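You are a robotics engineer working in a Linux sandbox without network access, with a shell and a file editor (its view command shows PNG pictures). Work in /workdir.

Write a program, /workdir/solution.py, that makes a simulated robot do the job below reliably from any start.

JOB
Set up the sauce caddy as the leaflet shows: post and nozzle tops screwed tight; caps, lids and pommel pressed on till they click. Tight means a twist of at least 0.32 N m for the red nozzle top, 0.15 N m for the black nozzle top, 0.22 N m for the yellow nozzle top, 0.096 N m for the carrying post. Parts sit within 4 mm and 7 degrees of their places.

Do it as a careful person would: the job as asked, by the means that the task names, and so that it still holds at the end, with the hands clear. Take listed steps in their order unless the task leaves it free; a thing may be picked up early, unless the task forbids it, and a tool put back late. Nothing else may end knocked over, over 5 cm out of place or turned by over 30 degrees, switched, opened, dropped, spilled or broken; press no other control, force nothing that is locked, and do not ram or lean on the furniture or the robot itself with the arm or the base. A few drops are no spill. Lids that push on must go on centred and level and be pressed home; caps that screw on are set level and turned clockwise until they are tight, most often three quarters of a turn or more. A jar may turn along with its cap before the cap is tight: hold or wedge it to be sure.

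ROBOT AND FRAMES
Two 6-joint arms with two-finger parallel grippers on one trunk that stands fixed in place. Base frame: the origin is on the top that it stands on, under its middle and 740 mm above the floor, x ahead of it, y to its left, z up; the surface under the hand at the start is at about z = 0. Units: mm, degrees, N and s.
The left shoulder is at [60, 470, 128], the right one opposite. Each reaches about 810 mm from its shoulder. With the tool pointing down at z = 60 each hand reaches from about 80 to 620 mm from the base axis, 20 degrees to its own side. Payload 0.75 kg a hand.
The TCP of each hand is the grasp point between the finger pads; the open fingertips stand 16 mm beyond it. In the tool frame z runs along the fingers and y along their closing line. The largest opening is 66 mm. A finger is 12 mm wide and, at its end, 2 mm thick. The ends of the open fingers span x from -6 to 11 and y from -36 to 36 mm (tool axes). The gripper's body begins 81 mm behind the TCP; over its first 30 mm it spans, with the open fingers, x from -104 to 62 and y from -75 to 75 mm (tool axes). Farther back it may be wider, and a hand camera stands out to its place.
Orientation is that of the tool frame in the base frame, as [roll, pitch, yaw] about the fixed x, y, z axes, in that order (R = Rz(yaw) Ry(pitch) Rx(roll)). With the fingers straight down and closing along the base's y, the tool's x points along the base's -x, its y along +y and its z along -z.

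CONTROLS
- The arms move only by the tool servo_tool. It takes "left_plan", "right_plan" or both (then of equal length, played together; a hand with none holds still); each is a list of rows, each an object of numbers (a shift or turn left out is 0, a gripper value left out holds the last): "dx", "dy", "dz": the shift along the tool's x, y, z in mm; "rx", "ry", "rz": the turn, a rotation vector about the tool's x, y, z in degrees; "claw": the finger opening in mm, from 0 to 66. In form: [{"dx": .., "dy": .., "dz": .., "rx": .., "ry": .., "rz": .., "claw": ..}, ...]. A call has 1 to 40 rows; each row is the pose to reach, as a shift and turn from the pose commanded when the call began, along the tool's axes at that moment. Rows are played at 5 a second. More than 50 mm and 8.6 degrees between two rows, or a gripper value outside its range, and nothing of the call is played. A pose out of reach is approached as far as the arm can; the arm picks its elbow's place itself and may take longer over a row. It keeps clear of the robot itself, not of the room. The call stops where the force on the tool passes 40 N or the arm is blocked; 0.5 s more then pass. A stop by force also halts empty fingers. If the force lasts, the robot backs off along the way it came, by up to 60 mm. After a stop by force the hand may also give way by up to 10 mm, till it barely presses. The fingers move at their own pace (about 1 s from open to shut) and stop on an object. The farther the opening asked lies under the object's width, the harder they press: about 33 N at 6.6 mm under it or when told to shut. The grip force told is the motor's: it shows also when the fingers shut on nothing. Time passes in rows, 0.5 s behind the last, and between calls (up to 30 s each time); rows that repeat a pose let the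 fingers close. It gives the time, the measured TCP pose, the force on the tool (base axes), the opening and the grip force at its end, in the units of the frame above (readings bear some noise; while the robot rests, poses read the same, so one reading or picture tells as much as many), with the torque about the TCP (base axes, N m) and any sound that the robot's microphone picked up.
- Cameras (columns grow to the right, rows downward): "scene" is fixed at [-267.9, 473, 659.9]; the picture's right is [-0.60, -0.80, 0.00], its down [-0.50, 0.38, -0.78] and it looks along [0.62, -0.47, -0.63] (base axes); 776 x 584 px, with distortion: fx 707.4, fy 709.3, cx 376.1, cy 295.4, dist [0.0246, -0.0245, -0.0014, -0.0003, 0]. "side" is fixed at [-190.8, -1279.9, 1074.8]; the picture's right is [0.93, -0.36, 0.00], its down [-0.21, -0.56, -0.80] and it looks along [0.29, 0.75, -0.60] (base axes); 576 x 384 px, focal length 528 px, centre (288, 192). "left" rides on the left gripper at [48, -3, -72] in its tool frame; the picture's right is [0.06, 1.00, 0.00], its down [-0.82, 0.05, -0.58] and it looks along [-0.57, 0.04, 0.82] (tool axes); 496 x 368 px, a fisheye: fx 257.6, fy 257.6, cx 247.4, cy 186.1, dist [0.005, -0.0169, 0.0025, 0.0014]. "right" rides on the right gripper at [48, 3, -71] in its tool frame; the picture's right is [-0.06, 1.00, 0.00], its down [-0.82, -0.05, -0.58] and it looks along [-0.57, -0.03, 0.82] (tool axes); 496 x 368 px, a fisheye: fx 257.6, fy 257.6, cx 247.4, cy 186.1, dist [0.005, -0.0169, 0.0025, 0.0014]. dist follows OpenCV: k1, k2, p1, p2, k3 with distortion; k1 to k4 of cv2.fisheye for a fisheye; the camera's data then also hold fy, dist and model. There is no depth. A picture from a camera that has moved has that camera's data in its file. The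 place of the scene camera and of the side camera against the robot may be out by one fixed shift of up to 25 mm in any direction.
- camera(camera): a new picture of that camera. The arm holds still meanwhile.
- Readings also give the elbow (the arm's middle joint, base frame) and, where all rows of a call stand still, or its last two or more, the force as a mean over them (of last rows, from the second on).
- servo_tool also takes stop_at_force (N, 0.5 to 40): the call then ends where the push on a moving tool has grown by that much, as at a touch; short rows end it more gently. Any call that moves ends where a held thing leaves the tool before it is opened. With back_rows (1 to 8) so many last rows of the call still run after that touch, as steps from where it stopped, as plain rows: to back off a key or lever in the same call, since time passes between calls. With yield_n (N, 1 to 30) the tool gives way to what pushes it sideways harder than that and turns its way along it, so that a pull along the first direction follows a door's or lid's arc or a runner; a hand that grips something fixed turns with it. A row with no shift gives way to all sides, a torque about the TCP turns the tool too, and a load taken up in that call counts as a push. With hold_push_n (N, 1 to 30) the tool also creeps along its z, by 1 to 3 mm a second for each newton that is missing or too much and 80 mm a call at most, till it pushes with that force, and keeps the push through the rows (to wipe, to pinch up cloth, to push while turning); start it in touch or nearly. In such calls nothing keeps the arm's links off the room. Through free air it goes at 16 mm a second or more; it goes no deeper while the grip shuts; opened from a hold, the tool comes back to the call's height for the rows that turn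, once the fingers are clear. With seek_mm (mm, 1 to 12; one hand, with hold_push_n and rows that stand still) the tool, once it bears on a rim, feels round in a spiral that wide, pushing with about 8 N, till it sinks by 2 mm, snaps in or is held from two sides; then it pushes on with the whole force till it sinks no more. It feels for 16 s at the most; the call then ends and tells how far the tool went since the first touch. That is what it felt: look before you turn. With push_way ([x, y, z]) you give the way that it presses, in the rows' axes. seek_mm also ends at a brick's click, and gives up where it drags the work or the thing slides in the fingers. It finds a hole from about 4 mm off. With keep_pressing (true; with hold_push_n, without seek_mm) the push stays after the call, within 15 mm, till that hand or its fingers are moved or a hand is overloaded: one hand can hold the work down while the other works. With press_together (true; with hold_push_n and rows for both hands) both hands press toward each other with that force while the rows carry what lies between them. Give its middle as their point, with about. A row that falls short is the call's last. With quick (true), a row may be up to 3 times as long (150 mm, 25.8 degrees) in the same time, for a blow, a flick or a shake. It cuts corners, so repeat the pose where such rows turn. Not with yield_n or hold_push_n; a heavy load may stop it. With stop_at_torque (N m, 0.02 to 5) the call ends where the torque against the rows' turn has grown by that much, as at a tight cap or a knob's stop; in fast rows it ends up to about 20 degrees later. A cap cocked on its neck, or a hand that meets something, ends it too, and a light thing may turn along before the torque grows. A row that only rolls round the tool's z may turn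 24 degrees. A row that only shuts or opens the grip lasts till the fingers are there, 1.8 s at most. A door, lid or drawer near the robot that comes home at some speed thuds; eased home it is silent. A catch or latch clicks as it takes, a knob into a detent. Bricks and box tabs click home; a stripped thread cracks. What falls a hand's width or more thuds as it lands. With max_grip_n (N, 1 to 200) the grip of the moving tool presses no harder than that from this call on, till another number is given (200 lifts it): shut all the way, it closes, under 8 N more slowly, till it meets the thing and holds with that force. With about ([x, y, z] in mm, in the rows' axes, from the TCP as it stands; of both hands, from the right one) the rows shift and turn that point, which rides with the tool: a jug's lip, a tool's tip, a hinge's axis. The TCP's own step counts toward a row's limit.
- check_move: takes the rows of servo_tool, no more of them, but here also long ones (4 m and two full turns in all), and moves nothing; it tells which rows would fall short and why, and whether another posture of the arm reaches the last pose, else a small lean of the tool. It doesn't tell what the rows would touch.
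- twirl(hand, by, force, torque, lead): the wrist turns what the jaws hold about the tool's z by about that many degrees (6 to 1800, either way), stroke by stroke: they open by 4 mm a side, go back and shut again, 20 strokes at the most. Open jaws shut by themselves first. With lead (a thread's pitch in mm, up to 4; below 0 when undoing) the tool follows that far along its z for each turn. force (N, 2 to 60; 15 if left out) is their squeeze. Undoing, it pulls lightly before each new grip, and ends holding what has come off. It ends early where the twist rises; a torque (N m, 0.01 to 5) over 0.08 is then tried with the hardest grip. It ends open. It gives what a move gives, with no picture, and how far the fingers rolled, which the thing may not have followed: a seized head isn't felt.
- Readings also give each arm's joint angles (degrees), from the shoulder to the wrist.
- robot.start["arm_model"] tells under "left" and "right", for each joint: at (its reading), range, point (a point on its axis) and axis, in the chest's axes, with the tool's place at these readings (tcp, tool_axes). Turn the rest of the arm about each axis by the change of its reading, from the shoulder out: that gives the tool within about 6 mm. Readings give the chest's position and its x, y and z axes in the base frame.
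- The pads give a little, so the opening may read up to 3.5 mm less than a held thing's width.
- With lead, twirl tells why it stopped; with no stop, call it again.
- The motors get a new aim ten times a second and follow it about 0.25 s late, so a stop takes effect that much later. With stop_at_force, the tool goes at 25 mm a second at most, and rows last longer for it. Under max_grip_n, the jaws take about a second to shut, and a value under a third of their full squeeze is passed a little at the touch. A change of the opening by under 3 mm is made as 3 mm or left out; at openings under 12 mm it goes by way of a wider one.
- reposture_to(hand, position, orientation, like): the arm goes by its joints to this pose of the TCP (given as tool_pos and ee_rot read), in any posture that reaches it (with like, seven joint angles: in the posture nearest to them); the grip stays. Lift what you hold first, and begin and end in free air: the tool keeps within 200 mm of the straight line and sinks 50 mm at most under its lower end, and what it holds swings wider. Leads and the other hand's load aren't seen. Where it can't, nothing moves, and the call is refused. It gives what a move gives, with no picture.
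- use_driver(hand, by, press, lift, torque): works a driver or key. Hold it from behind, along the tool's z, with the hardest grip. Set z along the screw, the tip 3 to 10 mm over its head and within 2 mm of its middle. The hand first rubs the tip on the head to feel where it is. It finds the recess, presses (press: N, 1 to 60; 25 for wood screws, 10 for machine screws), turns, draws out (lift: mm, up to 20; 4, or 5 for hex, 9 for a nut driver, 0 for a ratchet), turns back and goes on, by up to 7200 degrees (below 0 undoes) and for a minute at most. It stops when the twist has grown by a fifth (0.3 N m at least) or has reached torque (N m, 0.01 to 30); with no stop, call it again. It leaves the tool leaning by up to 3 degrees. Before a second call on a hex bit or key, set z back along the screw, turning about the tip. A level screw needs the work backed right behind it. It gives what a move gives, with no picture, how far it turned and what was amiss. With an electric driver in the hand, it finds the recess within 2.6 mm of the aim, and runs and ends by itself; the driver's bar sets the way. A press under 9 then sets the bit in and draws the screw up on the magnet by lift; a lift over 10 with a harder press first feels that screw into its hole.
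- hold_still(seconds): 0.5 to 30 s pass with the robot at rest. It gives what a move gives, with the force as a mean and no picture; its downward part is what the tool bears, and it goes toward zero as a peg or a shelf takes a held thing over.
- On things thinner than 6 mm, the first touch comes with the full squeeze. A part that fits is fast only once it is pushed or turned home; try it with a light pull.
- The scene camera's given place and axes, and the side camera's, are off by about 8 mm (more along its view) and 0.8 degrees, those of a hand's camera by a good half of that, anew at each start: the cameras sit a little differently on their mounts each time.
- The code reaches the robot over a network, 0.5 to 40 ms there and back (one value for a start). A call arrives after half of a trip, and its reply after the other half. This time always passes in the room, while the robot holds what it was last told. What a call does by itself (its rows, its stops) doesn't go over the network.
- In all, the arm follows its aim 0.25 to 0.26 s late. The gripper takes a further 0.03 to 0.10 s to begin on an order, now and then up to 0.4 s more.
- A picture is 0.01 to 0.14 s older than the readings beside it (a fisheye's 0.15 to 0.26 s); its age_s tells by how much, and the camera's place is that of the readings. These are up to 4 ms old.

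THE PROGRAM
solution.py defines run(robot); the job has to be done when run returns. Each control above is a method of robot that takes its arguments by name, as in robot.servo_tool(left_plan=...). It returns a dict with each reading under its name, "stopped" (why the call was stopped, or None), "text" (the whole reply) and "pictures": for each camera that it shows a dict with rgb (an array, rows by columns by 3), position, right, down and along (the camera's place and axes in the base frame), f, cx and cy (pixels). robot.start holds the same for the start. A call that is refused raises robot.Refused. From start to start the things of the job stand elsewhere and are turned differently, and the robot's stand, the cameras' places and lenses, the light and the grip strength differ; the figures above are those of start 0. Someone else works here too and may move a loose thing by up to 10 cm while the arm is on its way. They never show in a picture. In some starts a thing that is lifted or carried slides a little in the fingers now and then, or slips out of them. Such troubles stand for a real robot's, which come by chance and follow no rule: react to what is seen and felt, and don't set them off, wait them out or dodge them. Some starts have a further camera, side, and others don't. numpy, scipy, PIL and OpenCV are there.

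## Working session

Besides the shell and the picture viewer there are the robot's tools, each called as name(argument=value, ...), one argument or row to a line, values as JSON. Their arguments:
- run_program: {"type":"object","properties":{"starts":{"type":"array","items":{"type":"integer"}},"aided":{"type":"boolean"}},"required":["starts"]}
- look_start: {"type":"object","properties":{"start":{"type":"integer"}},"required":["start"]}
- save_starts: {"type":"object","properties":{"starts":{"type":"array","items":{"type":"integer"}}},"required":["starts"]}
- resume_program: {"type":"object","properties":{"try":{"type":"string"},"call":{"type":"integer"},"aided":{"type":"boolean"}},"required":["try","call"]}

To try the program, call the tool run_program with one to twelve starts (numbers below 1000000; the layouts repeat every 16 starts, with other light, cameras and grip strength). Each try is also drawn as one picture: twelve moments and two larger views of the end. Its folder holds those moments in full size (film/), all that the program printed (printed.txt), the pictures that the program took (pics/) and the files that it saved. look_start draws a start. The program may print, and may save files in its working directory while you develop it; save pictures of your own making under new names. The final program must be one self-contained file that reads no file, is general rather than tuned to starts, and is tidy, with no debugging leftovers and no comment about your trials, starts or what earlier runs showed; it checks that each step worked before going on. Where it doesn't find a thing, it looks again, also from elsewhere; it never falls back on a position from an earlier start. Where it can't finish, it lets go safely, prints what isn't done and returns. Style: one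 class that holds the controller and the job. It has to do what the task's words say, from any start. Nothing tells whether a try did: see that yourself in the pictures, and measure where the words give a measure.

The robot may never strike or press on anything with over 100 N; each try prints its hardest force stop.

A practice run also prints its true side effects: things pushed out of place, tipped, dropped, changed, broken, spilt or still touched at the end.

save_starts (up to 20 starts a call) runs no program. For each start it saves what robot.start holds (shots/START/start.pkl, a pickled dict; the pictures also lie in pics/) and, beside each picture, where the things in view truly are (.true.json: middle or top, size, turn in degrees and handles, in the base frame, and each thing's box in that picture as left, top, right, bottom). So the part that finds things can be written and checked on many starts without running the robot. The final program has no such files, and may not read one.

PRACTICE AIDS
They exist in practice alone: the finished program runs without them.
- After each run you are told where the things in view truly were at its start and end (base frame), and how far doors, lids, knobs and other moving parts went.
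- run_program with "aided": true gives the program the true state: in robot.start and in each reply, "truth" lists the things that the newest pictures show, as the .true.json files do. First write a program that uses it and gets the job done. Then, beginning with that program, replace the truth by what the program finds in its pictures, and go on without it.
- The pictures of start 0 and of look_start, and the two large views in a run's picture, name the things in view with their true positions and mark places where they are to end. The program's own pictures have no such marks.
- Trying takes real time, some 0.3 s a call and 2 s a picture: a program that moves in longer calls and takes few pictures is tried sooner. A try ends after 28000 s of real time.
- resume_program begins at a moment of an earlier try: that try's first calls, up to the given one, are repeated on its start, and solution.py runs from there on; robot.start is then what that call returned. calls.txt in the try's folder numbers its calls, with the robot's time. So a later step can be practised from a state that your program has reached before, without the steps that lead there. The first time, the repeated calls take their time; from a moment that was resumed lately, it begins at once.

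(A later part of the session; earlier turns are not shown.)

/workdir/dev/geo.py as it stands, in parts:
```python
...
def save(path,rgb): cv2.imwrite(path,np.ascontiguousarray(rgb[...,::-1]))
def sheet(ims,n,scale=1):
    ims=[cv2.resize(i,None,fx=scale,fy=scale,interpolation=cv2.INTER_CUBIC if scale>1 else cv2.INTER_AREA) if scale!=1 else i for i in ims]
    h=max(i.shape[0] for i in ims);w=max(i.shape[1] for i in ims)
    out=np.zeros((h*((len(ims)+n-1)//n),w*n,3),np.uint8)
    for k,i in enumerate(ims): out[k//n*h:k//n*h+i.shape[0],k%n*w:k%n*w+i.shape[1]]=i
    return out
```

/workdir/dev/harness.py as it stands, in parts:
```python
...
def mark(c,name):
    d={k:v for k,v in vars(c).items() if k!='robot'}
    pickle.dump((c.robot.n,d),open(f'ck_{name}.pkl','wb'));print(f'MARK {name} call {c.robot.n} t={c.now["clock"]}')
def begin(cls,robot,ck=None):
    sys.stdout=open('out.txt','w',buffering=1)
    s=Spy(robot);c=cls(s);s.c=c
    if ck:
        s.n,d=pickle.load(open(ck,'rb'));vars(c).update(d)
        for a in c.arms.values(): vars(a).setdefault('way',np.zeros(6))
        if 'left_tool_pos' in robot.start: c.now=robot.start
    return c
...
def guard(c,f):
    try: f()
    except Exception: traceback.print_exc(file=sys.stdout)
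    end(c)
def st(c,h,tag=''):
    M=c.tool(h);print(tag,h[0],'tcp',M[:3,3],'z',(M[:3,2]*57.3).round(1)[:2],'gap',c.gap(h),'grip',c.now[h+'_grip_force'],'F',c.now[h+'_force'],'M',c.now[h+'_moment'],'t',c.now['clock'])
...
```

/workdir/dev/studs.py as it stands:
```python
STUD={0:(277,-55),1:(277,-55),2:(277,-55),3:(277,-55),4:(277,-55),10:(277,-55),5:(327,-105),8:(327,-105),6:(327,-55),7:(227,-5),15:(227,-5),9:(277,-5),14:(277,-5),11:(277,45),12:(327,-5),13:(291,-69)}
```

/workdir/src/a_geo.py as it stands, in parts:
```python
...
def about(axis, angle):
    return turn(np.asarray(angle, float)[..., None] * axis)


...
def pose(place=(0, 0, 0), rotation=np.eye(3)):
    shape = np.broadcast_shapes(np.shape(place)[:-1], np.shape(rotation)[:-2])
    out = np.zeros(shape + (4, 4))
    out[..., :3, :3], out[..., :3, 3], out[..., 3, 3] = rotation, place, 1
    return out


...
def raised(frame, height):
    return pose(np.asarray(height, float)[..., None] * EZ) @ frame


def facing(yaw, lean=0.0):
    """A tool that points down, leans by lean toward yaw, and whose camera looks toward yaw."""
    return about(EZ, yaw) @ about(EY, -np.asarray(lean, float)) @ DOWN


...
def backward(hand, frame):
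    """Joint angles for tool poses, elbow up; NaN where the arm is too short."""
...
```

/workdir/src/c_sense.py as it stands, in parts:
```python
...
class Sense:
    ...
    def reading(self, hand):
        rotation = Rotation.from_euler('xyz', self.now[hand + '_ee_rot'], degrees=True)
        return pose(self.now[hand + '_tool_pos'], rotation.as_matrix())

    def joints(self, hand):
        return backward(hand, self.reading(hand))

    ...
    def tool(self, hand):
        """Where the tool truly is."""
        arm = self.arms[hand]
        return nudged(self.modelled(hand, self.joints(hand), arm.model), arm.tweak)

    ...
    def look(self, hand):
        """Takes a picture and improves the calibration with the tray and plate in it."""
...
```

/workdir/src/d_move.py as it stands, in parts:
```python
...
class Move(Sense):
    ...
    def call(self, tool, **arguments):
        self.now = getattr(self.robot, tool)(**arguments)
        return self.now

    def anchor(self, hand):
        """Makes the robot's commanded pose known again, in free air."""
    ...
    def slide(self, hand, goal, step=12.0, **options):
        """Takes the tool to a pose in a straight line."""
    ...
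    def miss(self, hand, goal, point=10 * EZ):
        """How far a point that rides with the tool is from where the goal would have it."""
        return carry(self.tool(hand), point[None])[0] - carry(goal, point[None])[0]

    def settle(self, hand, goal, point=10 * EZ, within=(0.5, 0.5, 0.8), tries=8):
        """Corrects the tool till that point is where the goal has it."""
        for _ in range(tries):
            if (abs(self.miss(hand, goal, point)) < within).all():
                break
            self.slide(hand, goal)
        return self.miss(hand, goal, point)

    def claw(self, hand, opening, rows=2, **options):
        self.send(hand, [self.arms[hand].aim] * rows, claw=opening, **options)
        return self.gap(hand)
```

```bash
cd /workdir
cat > solution.py <<'E'
import sys; sys.path[:0]=['/workdir/src','/workdir/dev']
from e_job import *
from harness import *
def run(robot):
    c=begin(Job,robot,'/workdir/runs/020_start4/ck_open.pkl')
    def f():
        h=c.h;T1=c.T1;p=c.parts['post'];foot=p.in_hand[:3,3]
        st(c,h);print(c.miss(h,T1,foot), c.joints(h))
        G=raised(T1,12)
        c.slide(h,G);print(c.settle(h,G,within=(.6,.6,2),tries=4));st(c,h)
        for k in range(3):
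            r=c.call('twirl',hand=h,by=720,force=15,torque=0.14,lead=1.5);print(r['text']);st(c,h);print(c.joints(h))
            c.look('left');c.look(h)
            if r['stopped']: break
        mark(c,'twirled')
    guard(c,f)
E
cat dev/ck.py; cat dev/v1.py
```

```text
import sys,pickle,glob,time;sys.path[:0]=['/workdir/src']
from e_job import *
from u1 import dots,save,sheet,STUD
np.set_printoptions(suppress=True,linewidth=170,precision=1)
def load(run,name,cls=Job):
    c=cls.__new__(cls);n,d=pickle.load(open(glob.glob(f'/workdir/runs/{run}')[0]+f'/ck_{name}.pkl','rb'));vars(c).update(d);return c
class Cam:
    def camera(s,camera): return s.r
def views(run,c,which=None):
    "views of a run's log, placed with c's calibration"
    D=pickle.load(open(f'/workdir/runs/{run}/log.pkl','rb'));c.robot=Cam();V=[];now=c.now
    for e in D['log']:
        if e['name']=='camera' and e['k']['camera'] in SIDE:
            c.robot.r=e['r'];c.now=e['last'];v=c.snap(e['k']['camera']);c.place_view(v);v.n=e['n'];v.gain=c.gains[v.hand];V.append(v)
    c.now=now;return V
def fixt():
    return [lathe((r,top-.01),(r,top))+[x,y,0] for x,y,r,top in FIXTURES]
def draw(v,B,k=1.6,step=5,im=None,col=(255,0,255)):
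    return dots(v,np.vstack([outline(v,b,step)[0] for b in B]),k,im,col)
def show(ims,cols=2): save('/workdir/tmp/a.png',sheet(ims,cols))
def zoom(v,X,half=30,k=8,B=(),step=3):
    u=project(v,np.array(X,float)[None])[0];A=np.array([[k,0,-(u[0]-half)*k],[0,k,-(u[1]-half)*k]])
    im=cv2.warpAffine(v.rgb,A,(int(2*half*k),)*2,flags=cv2.INTER_CUBIC)
    for b in B:
        for p in (project(v,outline(v,b,step)[0])-u+half)*k:
            if abs(p).max()<5000: cv2.circle(im,(int(p[0]*16),int(p[1]*16)),16,(255,0,255),-1,cv2.LINE_AA,4)
    return im
from u1 import *
from PIL import Image
import sys
def pics(run,names,k=1.3,cols=3):
    ims=[cv2.resize(np.array(Image.open(f).convert('RGB')),None,fx=k,fy=k,interpolation=cv2.INTER_CUBIC) for f in names]
    save('../tmp/a.png',sheet(ims,cols))
if __name__=='__main__':
    run=sys.argv[1];fs=sorted(glob.glob(f'../runs/{run}/pics/*.png'));fs=[f for f in fs if '/000_' not in f]
    a,b=int(sys.argv[2]),int(sys.argv[3]) if len(sys.argv)>3 else None
    fs=fs[a:b];print([f.split('/')[-1] for f in fs]);pics(run,fs,1.3 if len(fs)>4 else 1.6,3 if len(fs)>4 else 2)
```

resume_program(
  try="020_start4",
  call=112,
)

```text
start 4: the program ran to its end; ended at 152 s after 4 calls; force stops 0; side effects: caddy post is still touched; picture: runs/021_start4/film.png
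truly, at the start (base frame, mm): red squeeze bottle middle [456.0, 384.0, 57.0], turned 64.0 degrees; black squeeze bottle middle [407.0, 295.0, 66.0], turned -90.0 degrees; yellow squeeze bottle middle [223.0, 368.0, 57.0], turned 129.0 degrees; green relish pot middle [385.0, -294.0, 31.0], turned 19.0 degrees; relish spoon middle [427.0, 60.0, 60.0], turned -90.0 degrees; orange relish pot middle [209.0, -277.0, 31.0], turned 119.0 degrees; relish spoon middle [427.0, 10.0, 60.0], turned -90.0 degrees; blue relish pot middle [298.0, -287.0, 31.0], turned 21.0 degrees; relish spoon middle [427.0, -40.0, 60.0], turned -90.0 degrees; red nozzle top middle [381.0, 209.0, 31.0], turned 64.0 degrees; red tip cap middle [193.0, 155.0, 16.0], turned 167.0 degrees; black nozzle top middle [207.0, 239.0, 31.0], turned -56.0 degrees; black tip cap middle [419.0, 130.0, 16.0], turned 92.0 degrees; yellow nozzle top middle [317.0, 218.0, 31.0], turned -90.0 degrees; yellow tip cap middle [438.0, 176.0, 16.0], turned 1.0 degrees; green pot lid middle [227.0, -375.0, 15.0], turned -90.0 degrees
truly, at the end (base frame, mm): red squeeze bottle middle [456.0, 384.0, 57.0], turned 64.0 degrees; black squeeze bottle middle [407.0, 295.0, 66.0], turned -90.0 degrees; yellow squeeze bottle middle [223.0, 368.0, 57.0], turned 129.0 degrees; green relish pot middle [385.0, -294.0, 31.0], turned 19.0 degrees; relish spoon middle [427.0, 60.0, 60.0], turned -90.0 degrees; orange relish pot middle [209.0, -277.0, 31.0], turned 119.0 degrees; relish spoon middle [427.0, 10.0, 60.0], turned -90.0 degrees; blue relish pot middle [298.0, -287.0, 31.0], turned 21.0 degrees; relish spoon middle [427.0, -40.0, 60.0], turned -90.0 degrees; red nozzle top middle [381.0, 209.0, 31.0], turned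 64.0 degrees; red tip cap middle [191.0, 156.0, 16.0], turned 150.0 degrees; black nozzle top middle [207.0, 239.0, 31.0], turned -56.0 degrees; black tip cap middle [418.0, 132.0, 16.0], turned 114.0 degrees; yellow nozzle top middle [317.0, 218.0, 31.0], turned -90.0 degrees; yellow tip cap middle [439.0, 178.0, 16.0], turned 68.0 degrees; green pot lid middle [227.0, -375.0, 15.0], turned -90.0 degrees
```

```bash
cd /workdir; cat runs/021_start4/out.txt; cd dev; python v1.py 021_start4 0 6
```

```text
 r tcp [  0.6  -1.6 137.3] z [0.4 0.8] gap 26.6 grip 0.2 F [-4.1, -7.4, -2.4] M [0.31, -0.04, 0.01] t 117.5
[-0.6  0.2  6.8] [63.1 22.1 76.3 -2.1 80.  94.6]
[-0.4 -0.2 -1.4]
 r tcp [  1.2  -0.6 141.1] z [0.  0.1] gap 26.6 grip 0.1 F [-6.3, -12.9, -2.9] M [0.24, -0.07, -0.02] t 118.3
   [114 twirl] fingers rolled: 86.0 | strokes: 4 | stopped: the arm has no room for the strokes
clock: 152.2
left_tool_pos: [273.4, 24.0, 63.5]
left_ee_rot: [-175.7, 63.4, 93.3]
left_force: [-0.8, -0.3, -0.4]
left_moment: [0.01, -0.02, -0.01]
left_finger_gap: 65.9
left_grip_force: 0.1
left_joint angles: [50.8, 20.3, 0.0, 121.5, 113.8, 39.5, -138.7]
left_elbow: [161.0, 346.2, 389.0]
right_tool_pos: [278.4, -53.9, 146.3]
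right_ee_rot: [178.5, 1.3, 93.4]
right_force: [-0.9, -2.0, -0.1]
right_moment: [0.16, -0.19, 0.02]
right_finger_gap: 17.0
right_grip_force: 12.5
right_joint angles: [63.1, 23.2, 0.0, 73.4, -2.0, 83.8, 149.9]
right_elbow: [137.8, -316.0, 380.0]
chest position: [-0.0, 0.0, 128.0]
chest axes: [[1.0, 0.0, 0.0], [0.0, 1.0, 0.0], [0.0, 0.0, 1.0]]
fingers rolled: 86.0
strokes: 4
stopped: the arm has no room for the strokes
 r tcp [ -0.5  -1.6 144. ] z [-0.6 -0.9] gap 17.0 grip 12.5 F [-0.9, -2.0, -0.1] M [0.16, -0.19, 0.02] t 152.2
[ 63.1  23.2  73.3  -2.   83.9 149.9]
MARK twirled call 116 t=152.2
MARK end call 116 t=152.2
['137_right.png', '141_left.png', '142_right.png']
```

View /workdir/tmp/a.png

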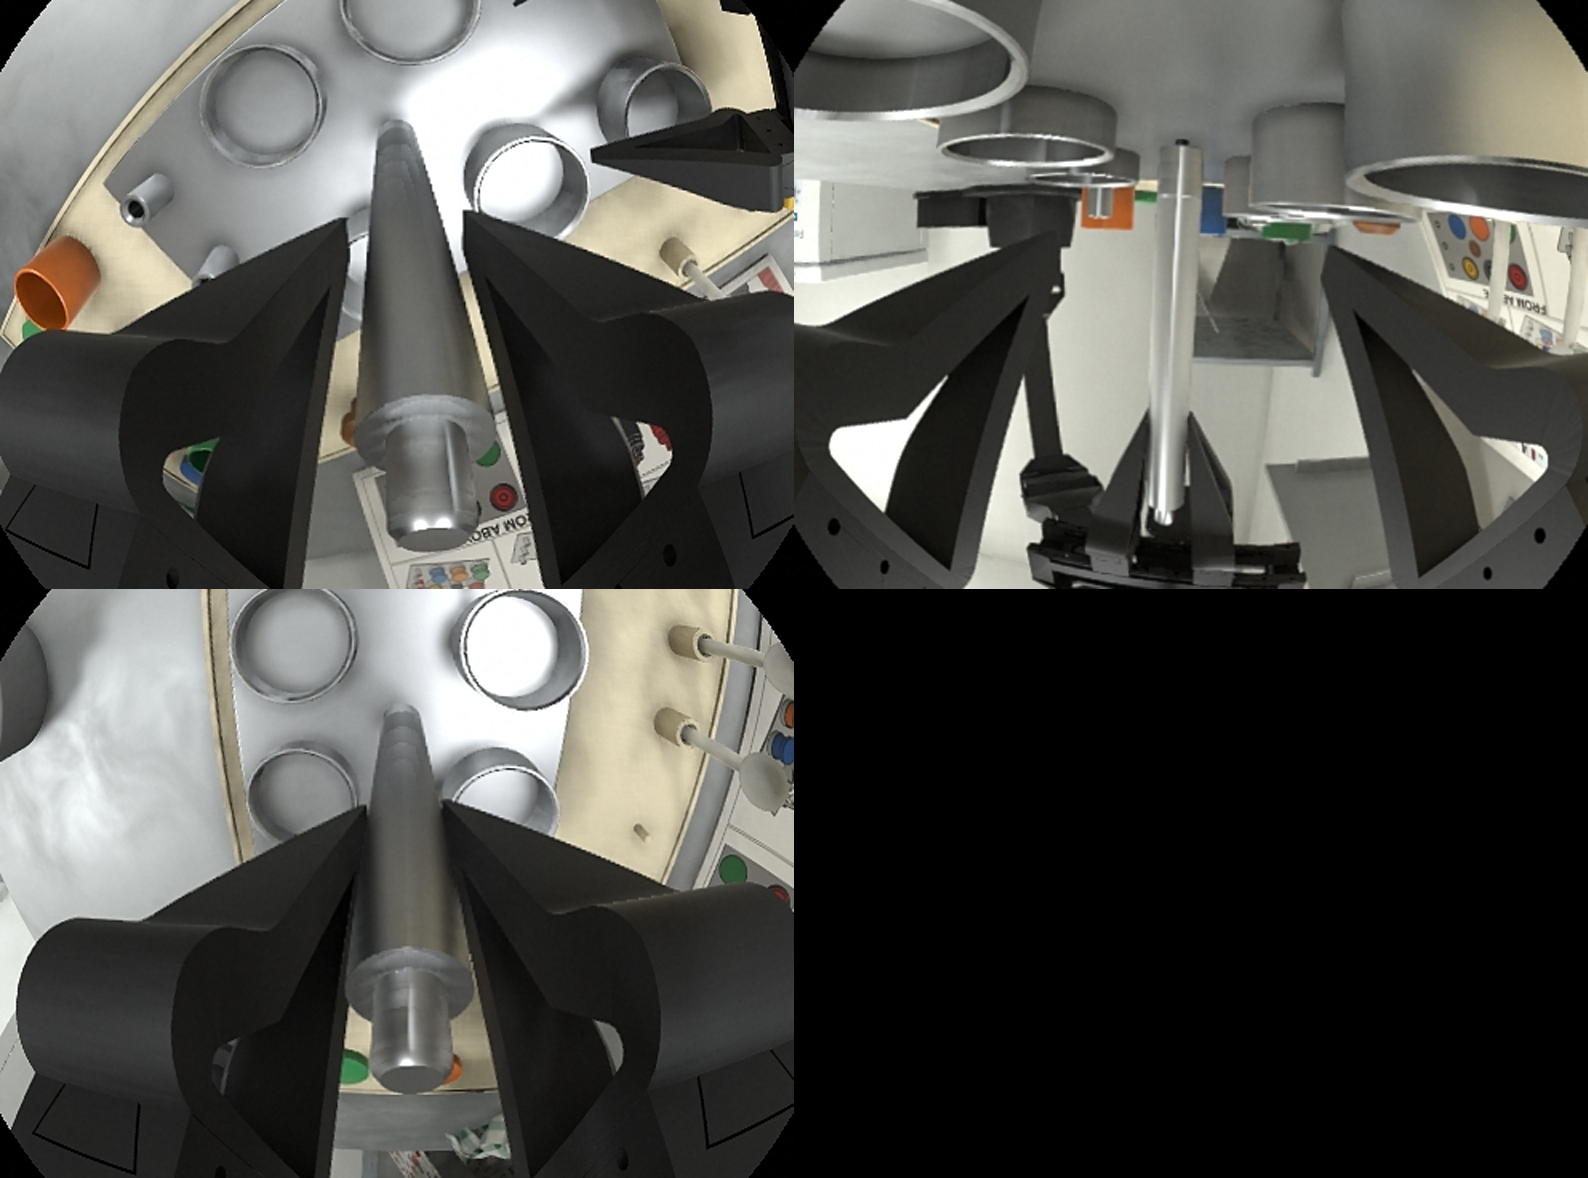

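```bash
cd /workdir; cat > solution.py <<'E'
import sys; sys.path[:0]=['/workdir/src','/workdir/dev']
from e_job import *
from harness import *
def roll(c,h,by,step=22,rest=0,**o):
    n=int(np.ceil(abs(by)/step));a=list(np.arange(1,n+1)/n*by)+[by]*rest
    r=c.call('servo_tool',**{h+'_plan':[dict(rz=float(v)) for v in a]},**o)
    arm=c.arms[h];arm.aim=arm.aim@pose(rotation=about(EZ,by))
    if r['stopped']: arm.aim=c.reading(h)
    return r
def run(robot):
    c=begin(Job,robot,'/workdir/runs/021_start4/ck_twirled.pkl')
    def f():
        h=c.h;c.arms[h].aim=c.reading(h)
        r=c.call('servo_tool',right_plan=[dict(claw=28)]*2);st(c,h)
        c.anchor(h);c.arms[h].aim=c.reading(h);st(c,h)
        for k in range(6):
            roll(c,h,-145-c.joints(h)[5]);st(c,h,'back')
            G=pose([0,0,140],facing(np.degrees(np.arctan2(-c.tool(h)[1,0],-c.tool(h)[0,0]))))
            c.slide(h,G);print(c.settle(h,G,within=(.6,.6,2),tries=3));st(c,h,'set')
            c.claw(h,0,max_grip_n=15);st(c,h,'shut')
            for j in range(3):
                r=roll(c,h,95,step=16,rest=1,stop_at_torque=0.12);st(c,h,f'roll{j} {c.joints(h)[5]:.1f}')
                if r['stopped']: break
            c.look('left')
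            if r['stopped']: break
            c.claw(h,28)
        mark(c,'turned')
    guard(c,f)
E
```

```text
(no output)
```

resume_program(
  try="021_start4",
  call=116,
)

```text
start 4: the program ran to its end; ended at 235 s after 58 calls; force stops 0; side effects: caddy post is still touched; picture: runs/022_start4/film.png
truly, at the start (base frame, mm): red squeeze bottle middle [456.0, 384.0, 57.0], turned 64.0 degrees; black squeeze bottle middle [407.0, 295.0, 66.0], turned -90.0 degrees; yellow squeeze bottle middle [223.0, 368.0, 57.0], turned 129.0 degrees; green relish pot middle [385.0, -294.0, 31.0], turned 19.0 degrees; relish spoon middle [427.0, 60.0, 60.0], turned -90.0 degrees; orange relish pot middle [209.0, -277.0, 31.0], turned 119.0 degrees; relish spoon middle [427.0, 10.0, 60.0], turned -90.0 degrees; blue relish pot middle [298.0, -287.0, 31.0], turned 21.0 degrees; relish spoon middle [427.0, -40.0, 60.0], turned -90.0 degrees; red nozzle top middle [381.0, 209.0, 31.0], turned 64.0 degrees; red tip cap middle [193.0, 155.0, 16.0], turned 167.0 degrees; black nozzle top middle [207.0, 239.0, 31.0], turned -56.0 degrees; black tip cap middle [419.0, 130.0, 16.0], turned 92.0 degrees; yellow nozzle top middle [317.0, 218.0, 31.0], turned -90.0 degrees; yellow tip cap middle [438.0, 176.0, 16.0], turned 1.0 degrees; green pot lid middle [227.0, -375.0, 15.0], turned -90.0 degrees
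truly, at the end (base frame, mm): red squeeze bottle middle [456.0, 384.0, 57.0], turned 64.0 degrees; black squeeze bottle middle [407.0, 295.0, 66.0], turned -90.0 degrees; yellow squeeze bottle middle [223.0, 368.0, 57.0], turned 129.0 degrees; green relish pot middle [385.0, -294.0, 31.0], turned 19.0 degrees; relish spoon middle [427.0, 60.0, 60.0], turned -90.0 degrees; orange relish pot middle [209.0, -277.0, 31.0], turned 119.0 degrees; relish spoon middle [427.0, 10.0, 60.0], turned -90.0 degrees; blue relish pot middle [298.0, -287.0, 31.0], turned 21.0 degrees; relish spoon middle [427.0, -40.0, 60.0], turned -90.0 degrees; red nozzle top middle [381.0, 209.0, 31.0], turned 64.0 degrees; red tip cap middle [191.0, 156.0, 16.0], turned 150.0 degrees; black nozzle top middle [207.0, 239.0, 31.0], turned -56.0 degrees; black tip cap middle [418.0, 132.0, 16.0], turned 114.0 degrees; yellow nozzle top middle [317.0, 218.0, 31.0], turned -90.0 degrees; yellow tip cap middle [439.0, 178.0, 16.0], turned 67.0 degrees; green pot lid middle [227.0, -375.0, 15.0], turned -90.0 degrees
```

```bash
cd /workdir; cut -c1-220 runs/022_start4/out.txt; cd dev; python v1.py 022_start4 1 7
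```

```text
 r tcp [ -0.3  -1.3 143.8] z [-0.4 -0.8] gap 28.2 grip 0.0 F [2.7, 3.9, 3.2] M [-0.21, 0.26, 0.01] t 153.4
 r tcp [ -0.2  -1.4 141.2] z [-0.6 -1.1] gap 28.2 grip 0.1 F [1.0, 1.5, 4.1] M [-0.04, 0.05, -0.04] t 154.1
back r tcp [ -0.5  -2.  138.4] z [-0.8 -1.4] gap 28.2 grip 0.0 F [0.1, -0.3, 3.5] M [-0.16, 0.01, 0.0] t 157.5
[ 1.7 -1.2 -1.9]
set r tcp [  1.7  -1.2 138.1] z [-0.1 -0.2] gap 28.2 grip 0.2 F [4.3, 7.1, -1.6] M [-0.32, 0.09, 0.02] t 160.4
shut r tcp [  0.5   0.6 139.4] z [-0.   0.2] gap 17.0 grip 12.7 F [1.4, 4.9, -0.2] M [-0.06, 0.12, -0.05] t 161.9
roll0 -50.2 r tcp [ -0.1  -1.6 139.3] z [-0.1 -0.2] gap 17.0 grip 12.5 F [2.5, 7.0, 0.0] M [-0.25, 0.0, 0.08] t 164.6
roll1 44.7 r tcp [ -2.2  -0.8 139.2] z [-0.5 -0.2] gap 17.0 grip 12.5 F [1.4, 5.0, -0.1] M [-0.33, 0.19, 0.04] t 166.6
roll2 139.8 r tcp [ -1.4   1.2 139. ] z [-0.1  0.3] gap 17.0 grip 12.3 F [1.8, 6.2, -1.5] M [-0.14, 0.24, 0.02] t 168.5
back r tcp [  1.6  -1.1 140.1] z [0.  0.1] gap 28.2 grip 0.0 F [1.8, 2.2, -3.7] M [0.15, -0.17, 0.01] t 172.8
[0.5 0.4 0.4]
set r tcp [  0.5   0.4 140.4] z [-0.1 -0.1] gap 28.2 grip 0.1 F [-6.8, -13.9, -3.9] M [0.22, -0.19, 0.05] t 174.2
shut r tcp [  0.6   0.6 140.4] z [-0.2 -0.1] gap 17.3 grip 12.5 F [-5.1, -9.7, 0.4] M [0.26, 0.01, 0.0] t 175.8
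roll0 -49.8 r tcp [  0.2  -2.  140.3] z [-0.4 -0.8] gap 17.0 grip 16.2 F [-5.2, -10.1, 1.0] M [0.13, -0.18, 0.05] t 178.9
roll1 45.1 r tcp [ -2.5  -0.6 139.9] z [-0.7 -0.7] gap 17.0 grip 16.6 F [-6.7, -10.1, 1.0] M [0.01, 0.14, 0.02] t 180.8
roll2 140.3 r tcp [ -1.4   1.7 139.8] z [-0.4 -0.1] gap 17.0 grip 15.9 F [-2.0, -2.4, -0.9] M [-0.21, 0.27, 0.02] t 182.8
back r tcp [  1.4   1.1 140.1] z [-0.2 -0.1] gap 27.8 grip 0.0 F [-6.7, -11.0, -3.9] M [0.27, -0.09, -0.02] t 187.2
[ 0.1 -0.5  0.2]
set r tcp [  0.1  -0.6 140.2] z [0.1 0.4] gap 27.8 grip 0.0 F [6.3, 12.4, 0.8] M [-0.05, -0.08, 0.04] t 188.6
shut r tcp [ -0.9  -0.2 140.5] z [0.  0.5] gap 17.3 grip 12.9 F [3.6, 6.1, -0.6] M [0.19, -0.27, 0.0] t 190.1
roll0 -49.0 r tcp [ -1.   -0.7 140.3] z [0.1 0.5] gap 17.3 grip 12.8 F [5.9, 11.6, -2.9] M [0.07, -0.11, 0.04] t 192.1
roll1 45.9 r tcp [ -1.3  -0.6 140.3] z [0.1 0.4] gap 17.3 grip 13.2 F [6.7, 11.9, -4.8] M [-0.3, 0.1, -0.01] t 194.0
roll2 140.8 r tcp [ -1.2  -0.1 140.1] z [0.2 0.5] gap 17.3 grip 13.0 F [5.0, 10.3, -5.2] M [-0.2, 0.15, 0.04] t 195.9
back r tcp [  0.4  -2.6 141.3] z [0.  0.3] gap 28.2 grip 0.0 F [2.7, 4.1, -1.2] M [0.02, 0.11, -0.04] t 200.4
[-0.3 -0.3 -0.3]
set r tcp [ -0.3  -0.3 139.7] z [-0.1 -0.2] gap 28.2 grip 0.0 F [5.1, 12.0, -0.7] M [0.3, -0.05, -0.05] t 203.3
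shut r tcp [ -0.6   0.  140.7] z [ 0.2 -0.2] gap 17.0 grip 16.3 F [6.5, 13.1, -0.6] M [-0.05, 0.14, -0.06] t 204.9
roll0 -49.5 r tcp [ -0.5  -0.6 140.4] z [ 0.1 -0.1] gap 17.0 grip 16.0 F [5.3, 10.3, -1.0] M [0.17, -0.09, 0.05] t 206.8
roll1 45.3 r tcp [ -1.6  -0.7 140.4] z [ 0. -0.] gap 17.0 grip 16.5 F [5.7, 11.6, 0.0] M [-0.23, -0.01, 0.03] t 208.7
roll2 140.4 r tcp [ -1.5  -0.4 140.2] z [0.2 0.2] gap 17.0 grip 16.0 F [6.6, 13.9, -0.2] M [-0.24, 0.22, 0.04] t 210.6
back r tcp [  0.1  -2.9 141.9] z [ 0.2 -0.2] gap 27.8 grip 0.0 F [2.8, 3.1, -2.3] M [0.29, -0.1, 0.03] t 214.9
[-0.1 -0.5  0.6]
set r tcp [ -0.1  -0.6 140.6] z [0.  0.1] gap 27.8 grip 0.0 F [-4.9, -10.8, -3.2] M [0.13, -0.18, 0.04] t 217.1
shut r tcp [ -0.8  -0.5 140.7] z [-0.1  0.2] gap 17.3 grip 12.1 F [-5.2, -11.8, 0.2] M [0.36, -0.02, 0.03] t 218.7
roll0 -49.5 r tcp [ -0.8  -1.  140.3] z [-0.3 -0.3] gap 17.3 grip 13.0 F [-3.4, -7.7, 0.0] M [0.2, -0.04, 0.07] t 221.0
roll1 45.7 r tcp [ -1.5  -0.7 140. ] z [-0.4 -0.4] gap 17.3 grip 12.5 F [-2.4, -6.4, 4.3] M [-0.35, 0.18, 0.05] t 222.9
roll2 140.1 r tcp [ -1.3   1.2 139.7] z [-0.4 -0.1] gap 17.3 grip 16.9 F [1.1, 2.7, 5.8] M [-0.28, 0.24, 0.08] t 225.4
back r tcp [ -1.1   1.9 139.2] z [-0.3  0.1] gap 28.2 grip 0.1 F [-0.3, 0.3, 0.7] M [0.05, -0.1, 0.03] t 229.7
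[-0.6 -0.1  0.4]
set r tcp [ -0.6  -0.1 140.4] z [0.1 0. ] gap 28.2 grip 0.0 F [7.0, 15.3, 2.8] M [-0.17, 0.17, -0.07] t 231.2
shut r tcp [ -0.6  -0.4 140.5] z [0.1 0. ] gap 17.3 grip 12.2 F [6.3, 12.4, -0.5] M [-0.24, 0.22, -0.04] t 232.7
   [173 servo_tool] stopped in row 7 (right hand): the torque grew by the amount asked; the commanded pose is now the measured one
roll0 -52.2 r tcp [  2.3  -7.  140.7] z [-0.1 -1.1] gap 15.0 grip 15.5 F [-3.5, -6.0, -0.4] M [0.33, -0.08, -0.17] t 235.2
MARK turned call 174 t=235.2
MARK end call 174 t=235.2
['156_left.png', '167_left.png', '177_left.png', '189_left.png', '201_left.png', '208_left.png']
```

View /workdir/tmp/a.png

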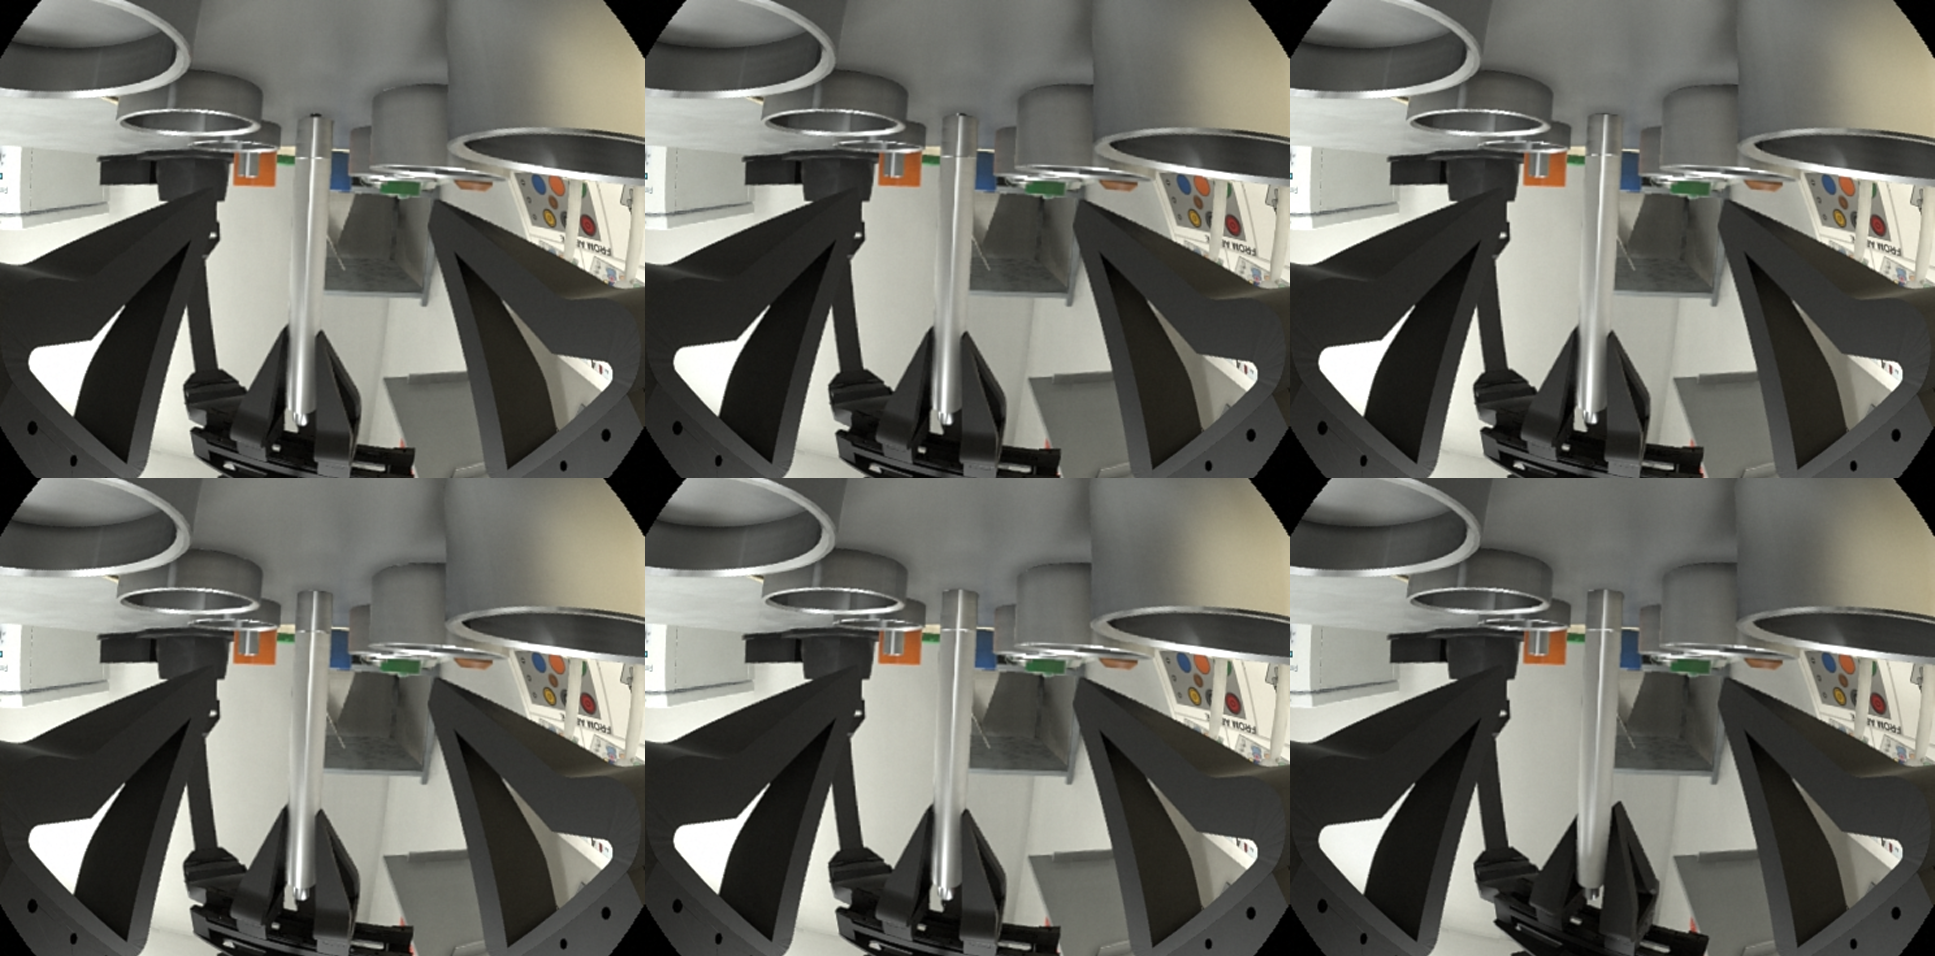

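```bash
cd /workdir
cat > solution.py <<'E'
import sys; sys.path[:0]=['/workdir/src','/workdir/dev']
from e_job import *
from harness import *
def roll(c,h,by,step=22,rest=0,**o):
    n=int(np.ceil(abs(by)/step));a=list(np.arange(1,n+1)/n*by)+[by]*rest
    r=c.call('servo_tool',**{h+'_plan':[dict(rz=float(v)) for v in a]},**o)
    arm=c.arms[h];arm.aim=arm.aim@pose(rotation=about(EZ,by))
    if r['stopped']: arm.aim=c.reading(h)
    return r
def tq(c,h,tag=''):
    print(tag,'j6 %.1f lead %.2f torque %.3f'%(c.joints(h)[5],backward(h,c.arms[h].aim)[5]-c.joints(h)[5],-np.dot(c.now[h+'_moment'],c.reading(h)[:3,2])),c.tool(h)[:3,3],c.gap(h),c.now[h+'_grip_force'])
def run(robot):
    c=begin(Job,robot,'/workdir/runs/022_start4/ck_turned.pkl')
    def f():
        h=c.h
        def regrip(n):
            c.claw(h,28)
            G=pose([0,0,140],facing(np.degrees(np.arctan2(-c.tool(h)[1,0],-c.tool(h)[0,0]))))
            c.slide(h,G);print(c.settle(h,G,within=(.6,.6,2),tries=4));st(c,h,'set')
            c.claw(h,0,rows=4,max_grip_n=n);tq(c,h,'shut')
        regrip(200)
        for k in range(8): roll(c,h,-2,step=1,rest=4);tq(c,h,'undo')
        for k in range(3): roll(c,h,-15,step=5,rest=4);tq(c,h,'undo')
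        regrip(200)
        for k in range(40):
            r=roll(c,h,3,step=1.5,rest=4);tq(c,h,'do')
            if 'crack' in r['text']:break
        regrip(200)
        for k in range(12): roll(c,h,-2,step=1,rest=4);tq(c,h,'undo')
        c.claw(h,28)
    guard(c,f)
E
```

```text
(no output)
```

resume_program(
  try="022_start4",
  call=174,
)

```text
start 4: the program ran to its end; ended at 362 s after 81 calls; force stops 0; side effects: none; picture: runs/023_start4/film.png
truly, at the start (base frame, mm): red squeeze bottle middle [456.0, 384.0, 57.0], turned 64.0 degrees; black squeeze bottle middle [407.0, 295.0, 66.0], turned -90.0 degrees; yellow squeeze bottle middle [223.0, 368.0, 57.0], turned 129.0 degrees; green relish pot middle [385.0, -294.0, 31.0], turned 19.0 degrees; relish spoon middle [427.0, 60.0, 60.0], turned -90.0 degrees; orange relish pot middle [209.0, -277.0, 31.0], turned 119.0 degrees; relish spoon middle [427.0, 10.0, 60.0], turned -90.0 degrees; blue relish pot middle [298.0, -287.0, 31.0], turned 21.0 degrees; relish spoon middle [427.0, -40.0, 60.0], turned -90.0 degrees; red nozzle top middle [381.0, 209.0, 31.0], turned 64.0 degrees; red tip cap middle [193.0, 155.0, 16.0], turned 167.0 degrees; black nozzle top middle [207.0, 239.0, 31.0], turned -56.0 degrees; black tip cap middle [419.0, 130.0, 16.0], turned 92.0 degrees; yellow nozzle top middle [317.0, 218.0, 31.0], turned -90.0 degrees; yellow tip cap middle [438.0, 176.0, 16.0], turned 1.0 degrees; green pot lid middle [227.0, -375.0, 15.0], turned -90.0 degrees
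truly, at the end (base frame, mm): red squeeze bottle middle [456.0, 384.0, 57.0], turned 64.0 degrees; black squeeze bottle middle [407.0, 295.0, 66.0], turned -90.0 degrees; yellow squeeze bottle middle [223.0, 368.0, 57.0], turned 129.0 degrees; green relish pot middle [385.0, -294.0, 31.0], turned 19.0 degrees; relish spoon middle [427.0, 60.0, 60.0], turned -90.0 degrees; orange relish pot middle [209.0, -277.0, 31.0], turned 119.0 degrees; relish spoon middle [427.0, 10.0, 60.0], turned -90.0 degrees; blue relish pot middle [298.0, -287.0, 31.0], turned 21.0 degrees; relish spoon middle [427.0, -40.0, 60.0], turned -90.0 degrees; red nozzle top middle [381.0, 209.0, 31.0], turned 64.0 degrees; red tip cap middle [192.0, 157.0, 16.0], turned 150.0 degrees; black nozzle top middle [207.0, 239.0, 31.0], turned -56.0 degrees; black tip cap middle [418.0, 132.0, 16.0], turned 114.0 degrees; yellow nozzle top middle [317.0, 218.0, 31.0], turned -90.0 degrees; yellow tip cap middle [439.0, 178.0, 16.0], turned 67.0 degrees; green pot lid middle [227.0, -375.0, 15.0], turned -90.0 degrees
```

```bash
cd /workdir; cut -c1-220 runs/023_start4/out.txt
```

```text
[0.5 0.  0.3]
set r tcp [  0.5   0.  140.3] z [-0.1  0. ] gap 27.8 grip 0.1 F [-0.5, -2.1, -6.7] M [0.24, -0.26, 0.06] t 239.3
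shut j6 -52.3 lead 0.82 torque 0.000 [ -1.4  -0.1 140.6] 16.6 33.1
undo j6 -53.8 lead 0.29 torque -0.122 [ -1.4   0.  140.6] 16.6 33.1
undo j6 -55.3 lead -0.21 torque -0.175 [ -1.4   0.1 140.6] 16.6 33.4
undo j6 -56.8 lead -0.66 torque -0.207 [ -1.5   0.2 140.7] 16.6 32.9
undo j6 -58.5 lead -0.96 torque -0.242 [ -1.6   0.2 140.7] 16.6 33.2
undo j6 -60.9 lead -0.62 torque -0.223 [ -1.6   0.2 140.7] 16.6 32.9
undo j6 -62.9 lead -0.63 torque -0.180 [ -1.6   0.2 140.7] 16.6 32.3
undo j6 -64.9 lead -0.63 torque -0.192 [ -1.7   0.1 140.7] 16.6 32.4
undo j6 -67.0 lead -0.45 torque -0.201 [ -1.7   0.1 140.7] 16.6 32.6
undo j6 -82.9 lead 0.44 torque -0.047 [ -1.8   0.  140.7] 16.6 32.9
undo j6 -97.9 lead 0.45 torque -0.029 [ -1.9  -0.1 140.8] 16.6 33.1
undo j6 -112.8 lead 0.34 torque -0.072 [ -1.9  -0.3 140.8] 16.6 33.1
[-0.4  0.5  0.6]
set r tcp [ -0.4   0.5 140.6] z [ 0.2 -0.1] gap 27.5 grip 0.1 F [-0.5, 0.3, -6.7] M [0.28, -0.07, 0.03] t 263.7
shut j6 -113.2 lead 0.82 torque -0.025 [ -0.3  -0.3 140.9] 16.6 33.1
do j6 -110.5 lead 1.12 torque 0.048 [ -0.4  -0.3 140.9] 16.6 33.2
do j6 -107.7 lead 1.33 torque 0.098 [ -0.4  -0.3 140.9] 16.6 33.3
do j6 -104.7 lead 1.34 torque 0.049 [ -0.4  -0.4 140.9] 16.6 33.3
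do j6 -101.7 lead 1.24 torque 0.016 [ -0.4  -0.4 140.9] 16.6 33.7
do j6 -98.9 lead 1.44 torque 0.064 [ -0.4  -0.4 140.9] 16.6 33.2
do j6 -95.6 lead 1.23 torque 0.035 [ -0.4  -0.4 140.9] 16.6 33.1
do j6 -92.6 lead 1.23 torque 0.020 [ -0.4  -0.4 140.9] 16.6 33.5
do j6 -89.6 lead 1.18 torque 0.039 [ -0.4  -0.5 140.9] 16.6 32.7
do j6 -86.8 lead 1.37 torque 0.039 [ -0.4  -0.5 140.9] 16.6 33.1
do j6 -83.7 lead 1.26 torque 0.072 [ -0.4  -0.5 140.9] 16.6 32.9
do j6 -80.7 lead 1.32 torque 0.079 [ -0.5  -0.5 140.8] 16.6 32.0
do j6 -78.0 lead 1.56 torque 0.093 [ -0.5  -0.6 140.8] 16.6 33.6
do j6 -75.3 lead 1.93 torque 0.129 [ -0.5  -0.6 140.8] 16.6 33.3
do j6 -72.0 lead 1.56 torque 0.130 [ -0.5  -0.6 140.8] 16.6 32.9
do j6 -69.7 lead 2.25 torque 0.157 [ -0.6  -0.7 140.9] 16.6 32.5
do j6 -66.2 lead 1.84 torque 0.158 [ -0.6  -0.6 140.8] 16.6 32.9
do j6 -63.4 lead 2.01 torque 0.210 [ -0.6  -0.7 140.8] 16.6 33.0
do j6 -60.9 lead 2.45 torque 0.263 [ -0.6  -0.7 140.8] 16.6 33.1
do j6 -57.7 lead 2.24 torque 0.217 [ -0.7  -0.7 140.8] 16.6 32.9
do j6 -54.7 lead 2.24 torque 0.233 [ -0.7  -0.7 140.8] 16.6 32.7
do j6 -52.3 lead 2.93 torque 0.325 [ -0.8  -0.6 140.9] 16.6 32.8
do j6 -49.3 lead 2.85 torque 0.288 [ -1.   -0.5 141.1] 16.6 32.8
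do j6 -45.8 lead 2.43 torque 0.267 [ -1.1  -0.4 141.2] 16.6 32.9
do j6 -43.1 lead 2.64 torque 0.256 [ -1.2  -0.3 141.3] 17.0 32.7
do j6 -39.8 lead 2.34 torque 0.222 [ -1.2  -0.1 141.4] 17.0 32.8
do j6 -36.6 lead 2.21 torque 0.209 [ -1.2  -0.1 141.5] 17.0 33.0
do j6 -33.3 lead 1.90 torque 0.141 [ -1.2   0.  141.6] 16.6 32.7
do j6 -30.1 lead 1.72 torque 0.111 [ -1.    0.2 141.6] 16.6 32.7
do j6 -27.1 lead 1.69 torque 0.180 [ -1.    0.4 141.7] 16.6 33.4
do j6 -24.8 lead 2.40 torque 0.187 [ -1.    0.5 141.8] 16.6 33.3
do j6 -22.2 lead 2.79 torque 0.298 [ -1.    0.6 141.8] 16.6 32.8
do j6 -19.7 lead 3.30 torque 0.366 [ -0.9   0.7 141.9] 16.6 33.0
do j6 -16.3 lead 2.84 torque 0.272 [ -1.1   0.8 142. ] 16.6 33.0
do j6 -13.1 lead 2.73 torque 0.281 [ -1.    1.1 142.1] 17.0 33.2
do j6 -10.1 lead 2.73 torque 0.208 [ -0.9   0.9 142.2] 17.0 33.0
do j6 -6.6 lead 2.16 torque 0.219 [ -0.8   1.2 142.2] 17.0 32.9
do j6 -3.2 lead 1.76 torque 0.176 [ -0.8   0.8 142.3] 16.6 32.6
do j6 -0.1 lead 1.70 torque 0.126 [ -0.7   0.8 142.3] 16.6 32.7
do j6 2.6 lead 1.98 torque 0.112 [ -0.6   0.9 142.4] 16.6 32.4
do j6 5.1 lead 2.45 torque 0.212 [ -0.7   0.7 142.4] 16.6 32.6
[ 0.1  0.5 -0.1]
set r tcp [  0.1   0.5 139.9] z [0.  0.1] gap 27.5 grip 0.1 F [2.1, 2.4, -4.1] M [0.34, -0.08, -0.01] t 338.3
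shut j6 6.5 lead 0.59 torque -0.061 [ -0.6   0.3 140. ] 16.6 33.7
undo j6 5.6 lead -0.58 torque -0.207 [ -0.6   0.1 140. ] 16.6 33.0
undo j6 3.4 lead -0.37 torque -0.189 [ -0.7   0.1 140.1] 16.6 33.3
undo j6 1.8 lead -0.72 torque -0.186 [ -0.7   0.1 140.1] 16.6 32.9
undo j6 -0.5 lead -0.50 torque -0.205 [ -0.7   0.1 140.1] 16.6 33.5
undo j6 -2.1 lead -0.90 torque -0.247 [ -0.7   0.2 140.1] 16.6 33.0
undo j6 -4.1 lead -0.84 torque -0.174 [ -0.7   0.1 140.1] 16.6 33.0
undo j6 -6.5 lead -0.43 torque -0.217 [ -0.7   0.1 140.1] 16.6 32.8
undo j6 -8.8 lead -0.14 torque -0.167 [ -0.8   0.2 140.1] 16.6 33.1
undo j6 -10.9 lead -0.08 torque -0.107 [ -0.8   0.1 140.1] 16.6 32.6
undo j6 -12.7 lead -0.24 torque -0.116 [ -0.8   0.1 140.1] 16.6 32.9
undo j6 -14.8 lead -0.18 torque -0.105 [ -0.8   0.2 140.1] 16.6 33.4
undo j6 -17.1 lead 0.12 torque -0.103 [ -0.8   0.1 140.1] 16.6 33.4
MARK end call 255 t=361.9
```

```bash
cd /workdir
cd dev; cat u1.py | head -40; python - <<'E'
from u1 import *
from PIL import Image
import glob
ims=[cv2.resize(np.array(Image.open(f'/workdir/shots/{k}/pics/000_scene.png').convert('RGB')),(485,365),interpolation=cv2.INTER_AREA) for k in range(16)]
save('/workdir/tmp/a.png',sheet(ims,4))
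E
```

```text
import sys,pickle,glob,time;sys.path.insert(0,'/workdir/src')
from b_vision import *
from geo import save,sheet
from studs import STUD
np.set_printoptions(suppress=True,linewidth=170,precision=1)
def rd(r,h): return pose(r[h+'_tool_pos'],Rotation.from_euler('xyz',r[h+'_ee_rot'],degrees=True).as_matrix())
def mk(p,r,h):
    cam=pose(p['position'],Rotation.from_matrix(np.array([p['right'],p['down'],p['along']]).T).as_matrix())
    return SimpleNamespace(rgb=p['rgb'],camera=cam,focus=np.array([p['f'],p['fy']]),centre=np.array([p['cx'],p['cy']]),lens=np.r_[p['dist'][::-1],1],gap=r[h+'_finger_gap'],tool=rd(r,h))
def dots(v,X,k=1.3,im=None,col=(255,0,255)):
    if im is None: im=cv2.resize(v.rgb,None,fx=k,fy=k,interpolation=cv2.INTER_CUBIC)
    for u in (project(v,X)+.5)*k-.5:
        if abs(u).max()<5000: cv2.circle(im,(int(u[0]*16),int(u[1]*16)),8,col,-1,cv2.LINE_AA,4)
    return im
if __name__=='__main__':
  ims=[]
  for st in range(8):
    D=pickle.load(open(f'../runs/009_start{st}/log.pkl','rb'))
    for h in SIDE:
        V=[mk(e['r']['pictures'][h],e['last'],h) for e in D['log'] if e['name']=='camera' and h in e['r']['pictures']]
        X=inverse(V[0].tool)@V[0].camera;t=time.time()
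        m,W=fit_mount(V[0],X);m2,_=fit_mount(V[3],X)
        out=[]
        for v in V:
            v.camera=m;v.free=1-silhouette(v,finger_bodies(v.gap),3)
            yy,xx=np.indices(v.free.shape);v.free[np.hypot(xx-v.centre[0],yy-v.centre[1])>265]=0;v.free[:2]=v.free[-2:]=0;v.free[:,:2]=v.free[:,-2:]=0
            v.camera=pose([-280,30,0])@v.tool@m;c0=v.camera
            s=search_tray(v);v.camera=pose(s)@v.camera
            w,n=fit_camera(v,v.free,np.diag(1/np.array([30,30,8,3,3,3.])**2),(25,25,20,20,15,15,10,10,7,5,4,3,3))
            out.append((n,(np.array([280,-30])-twist_between(c0,v.camera)[:2]-STUD[st]).round().astype(int).tolist()))
        print(st,h[0],twist_between(X,m),abs(twist_between(m,m2)).max().round(1),out,round(time.time()-t,1))
        if st in(2,3,7): v=V[0];im=dots(v,np.vstack([outline(v,b,5)[0] for b in(TRAY,PLATE)]));im[cv2.resize(v.free,im.shape[1::-1])==0]//=2;im[cv2.resize(v.free,im.shape[1::-1])==0,2]+=90;ims.append(im)
  save('../tmp/a.png',sheet(ims,3))
```

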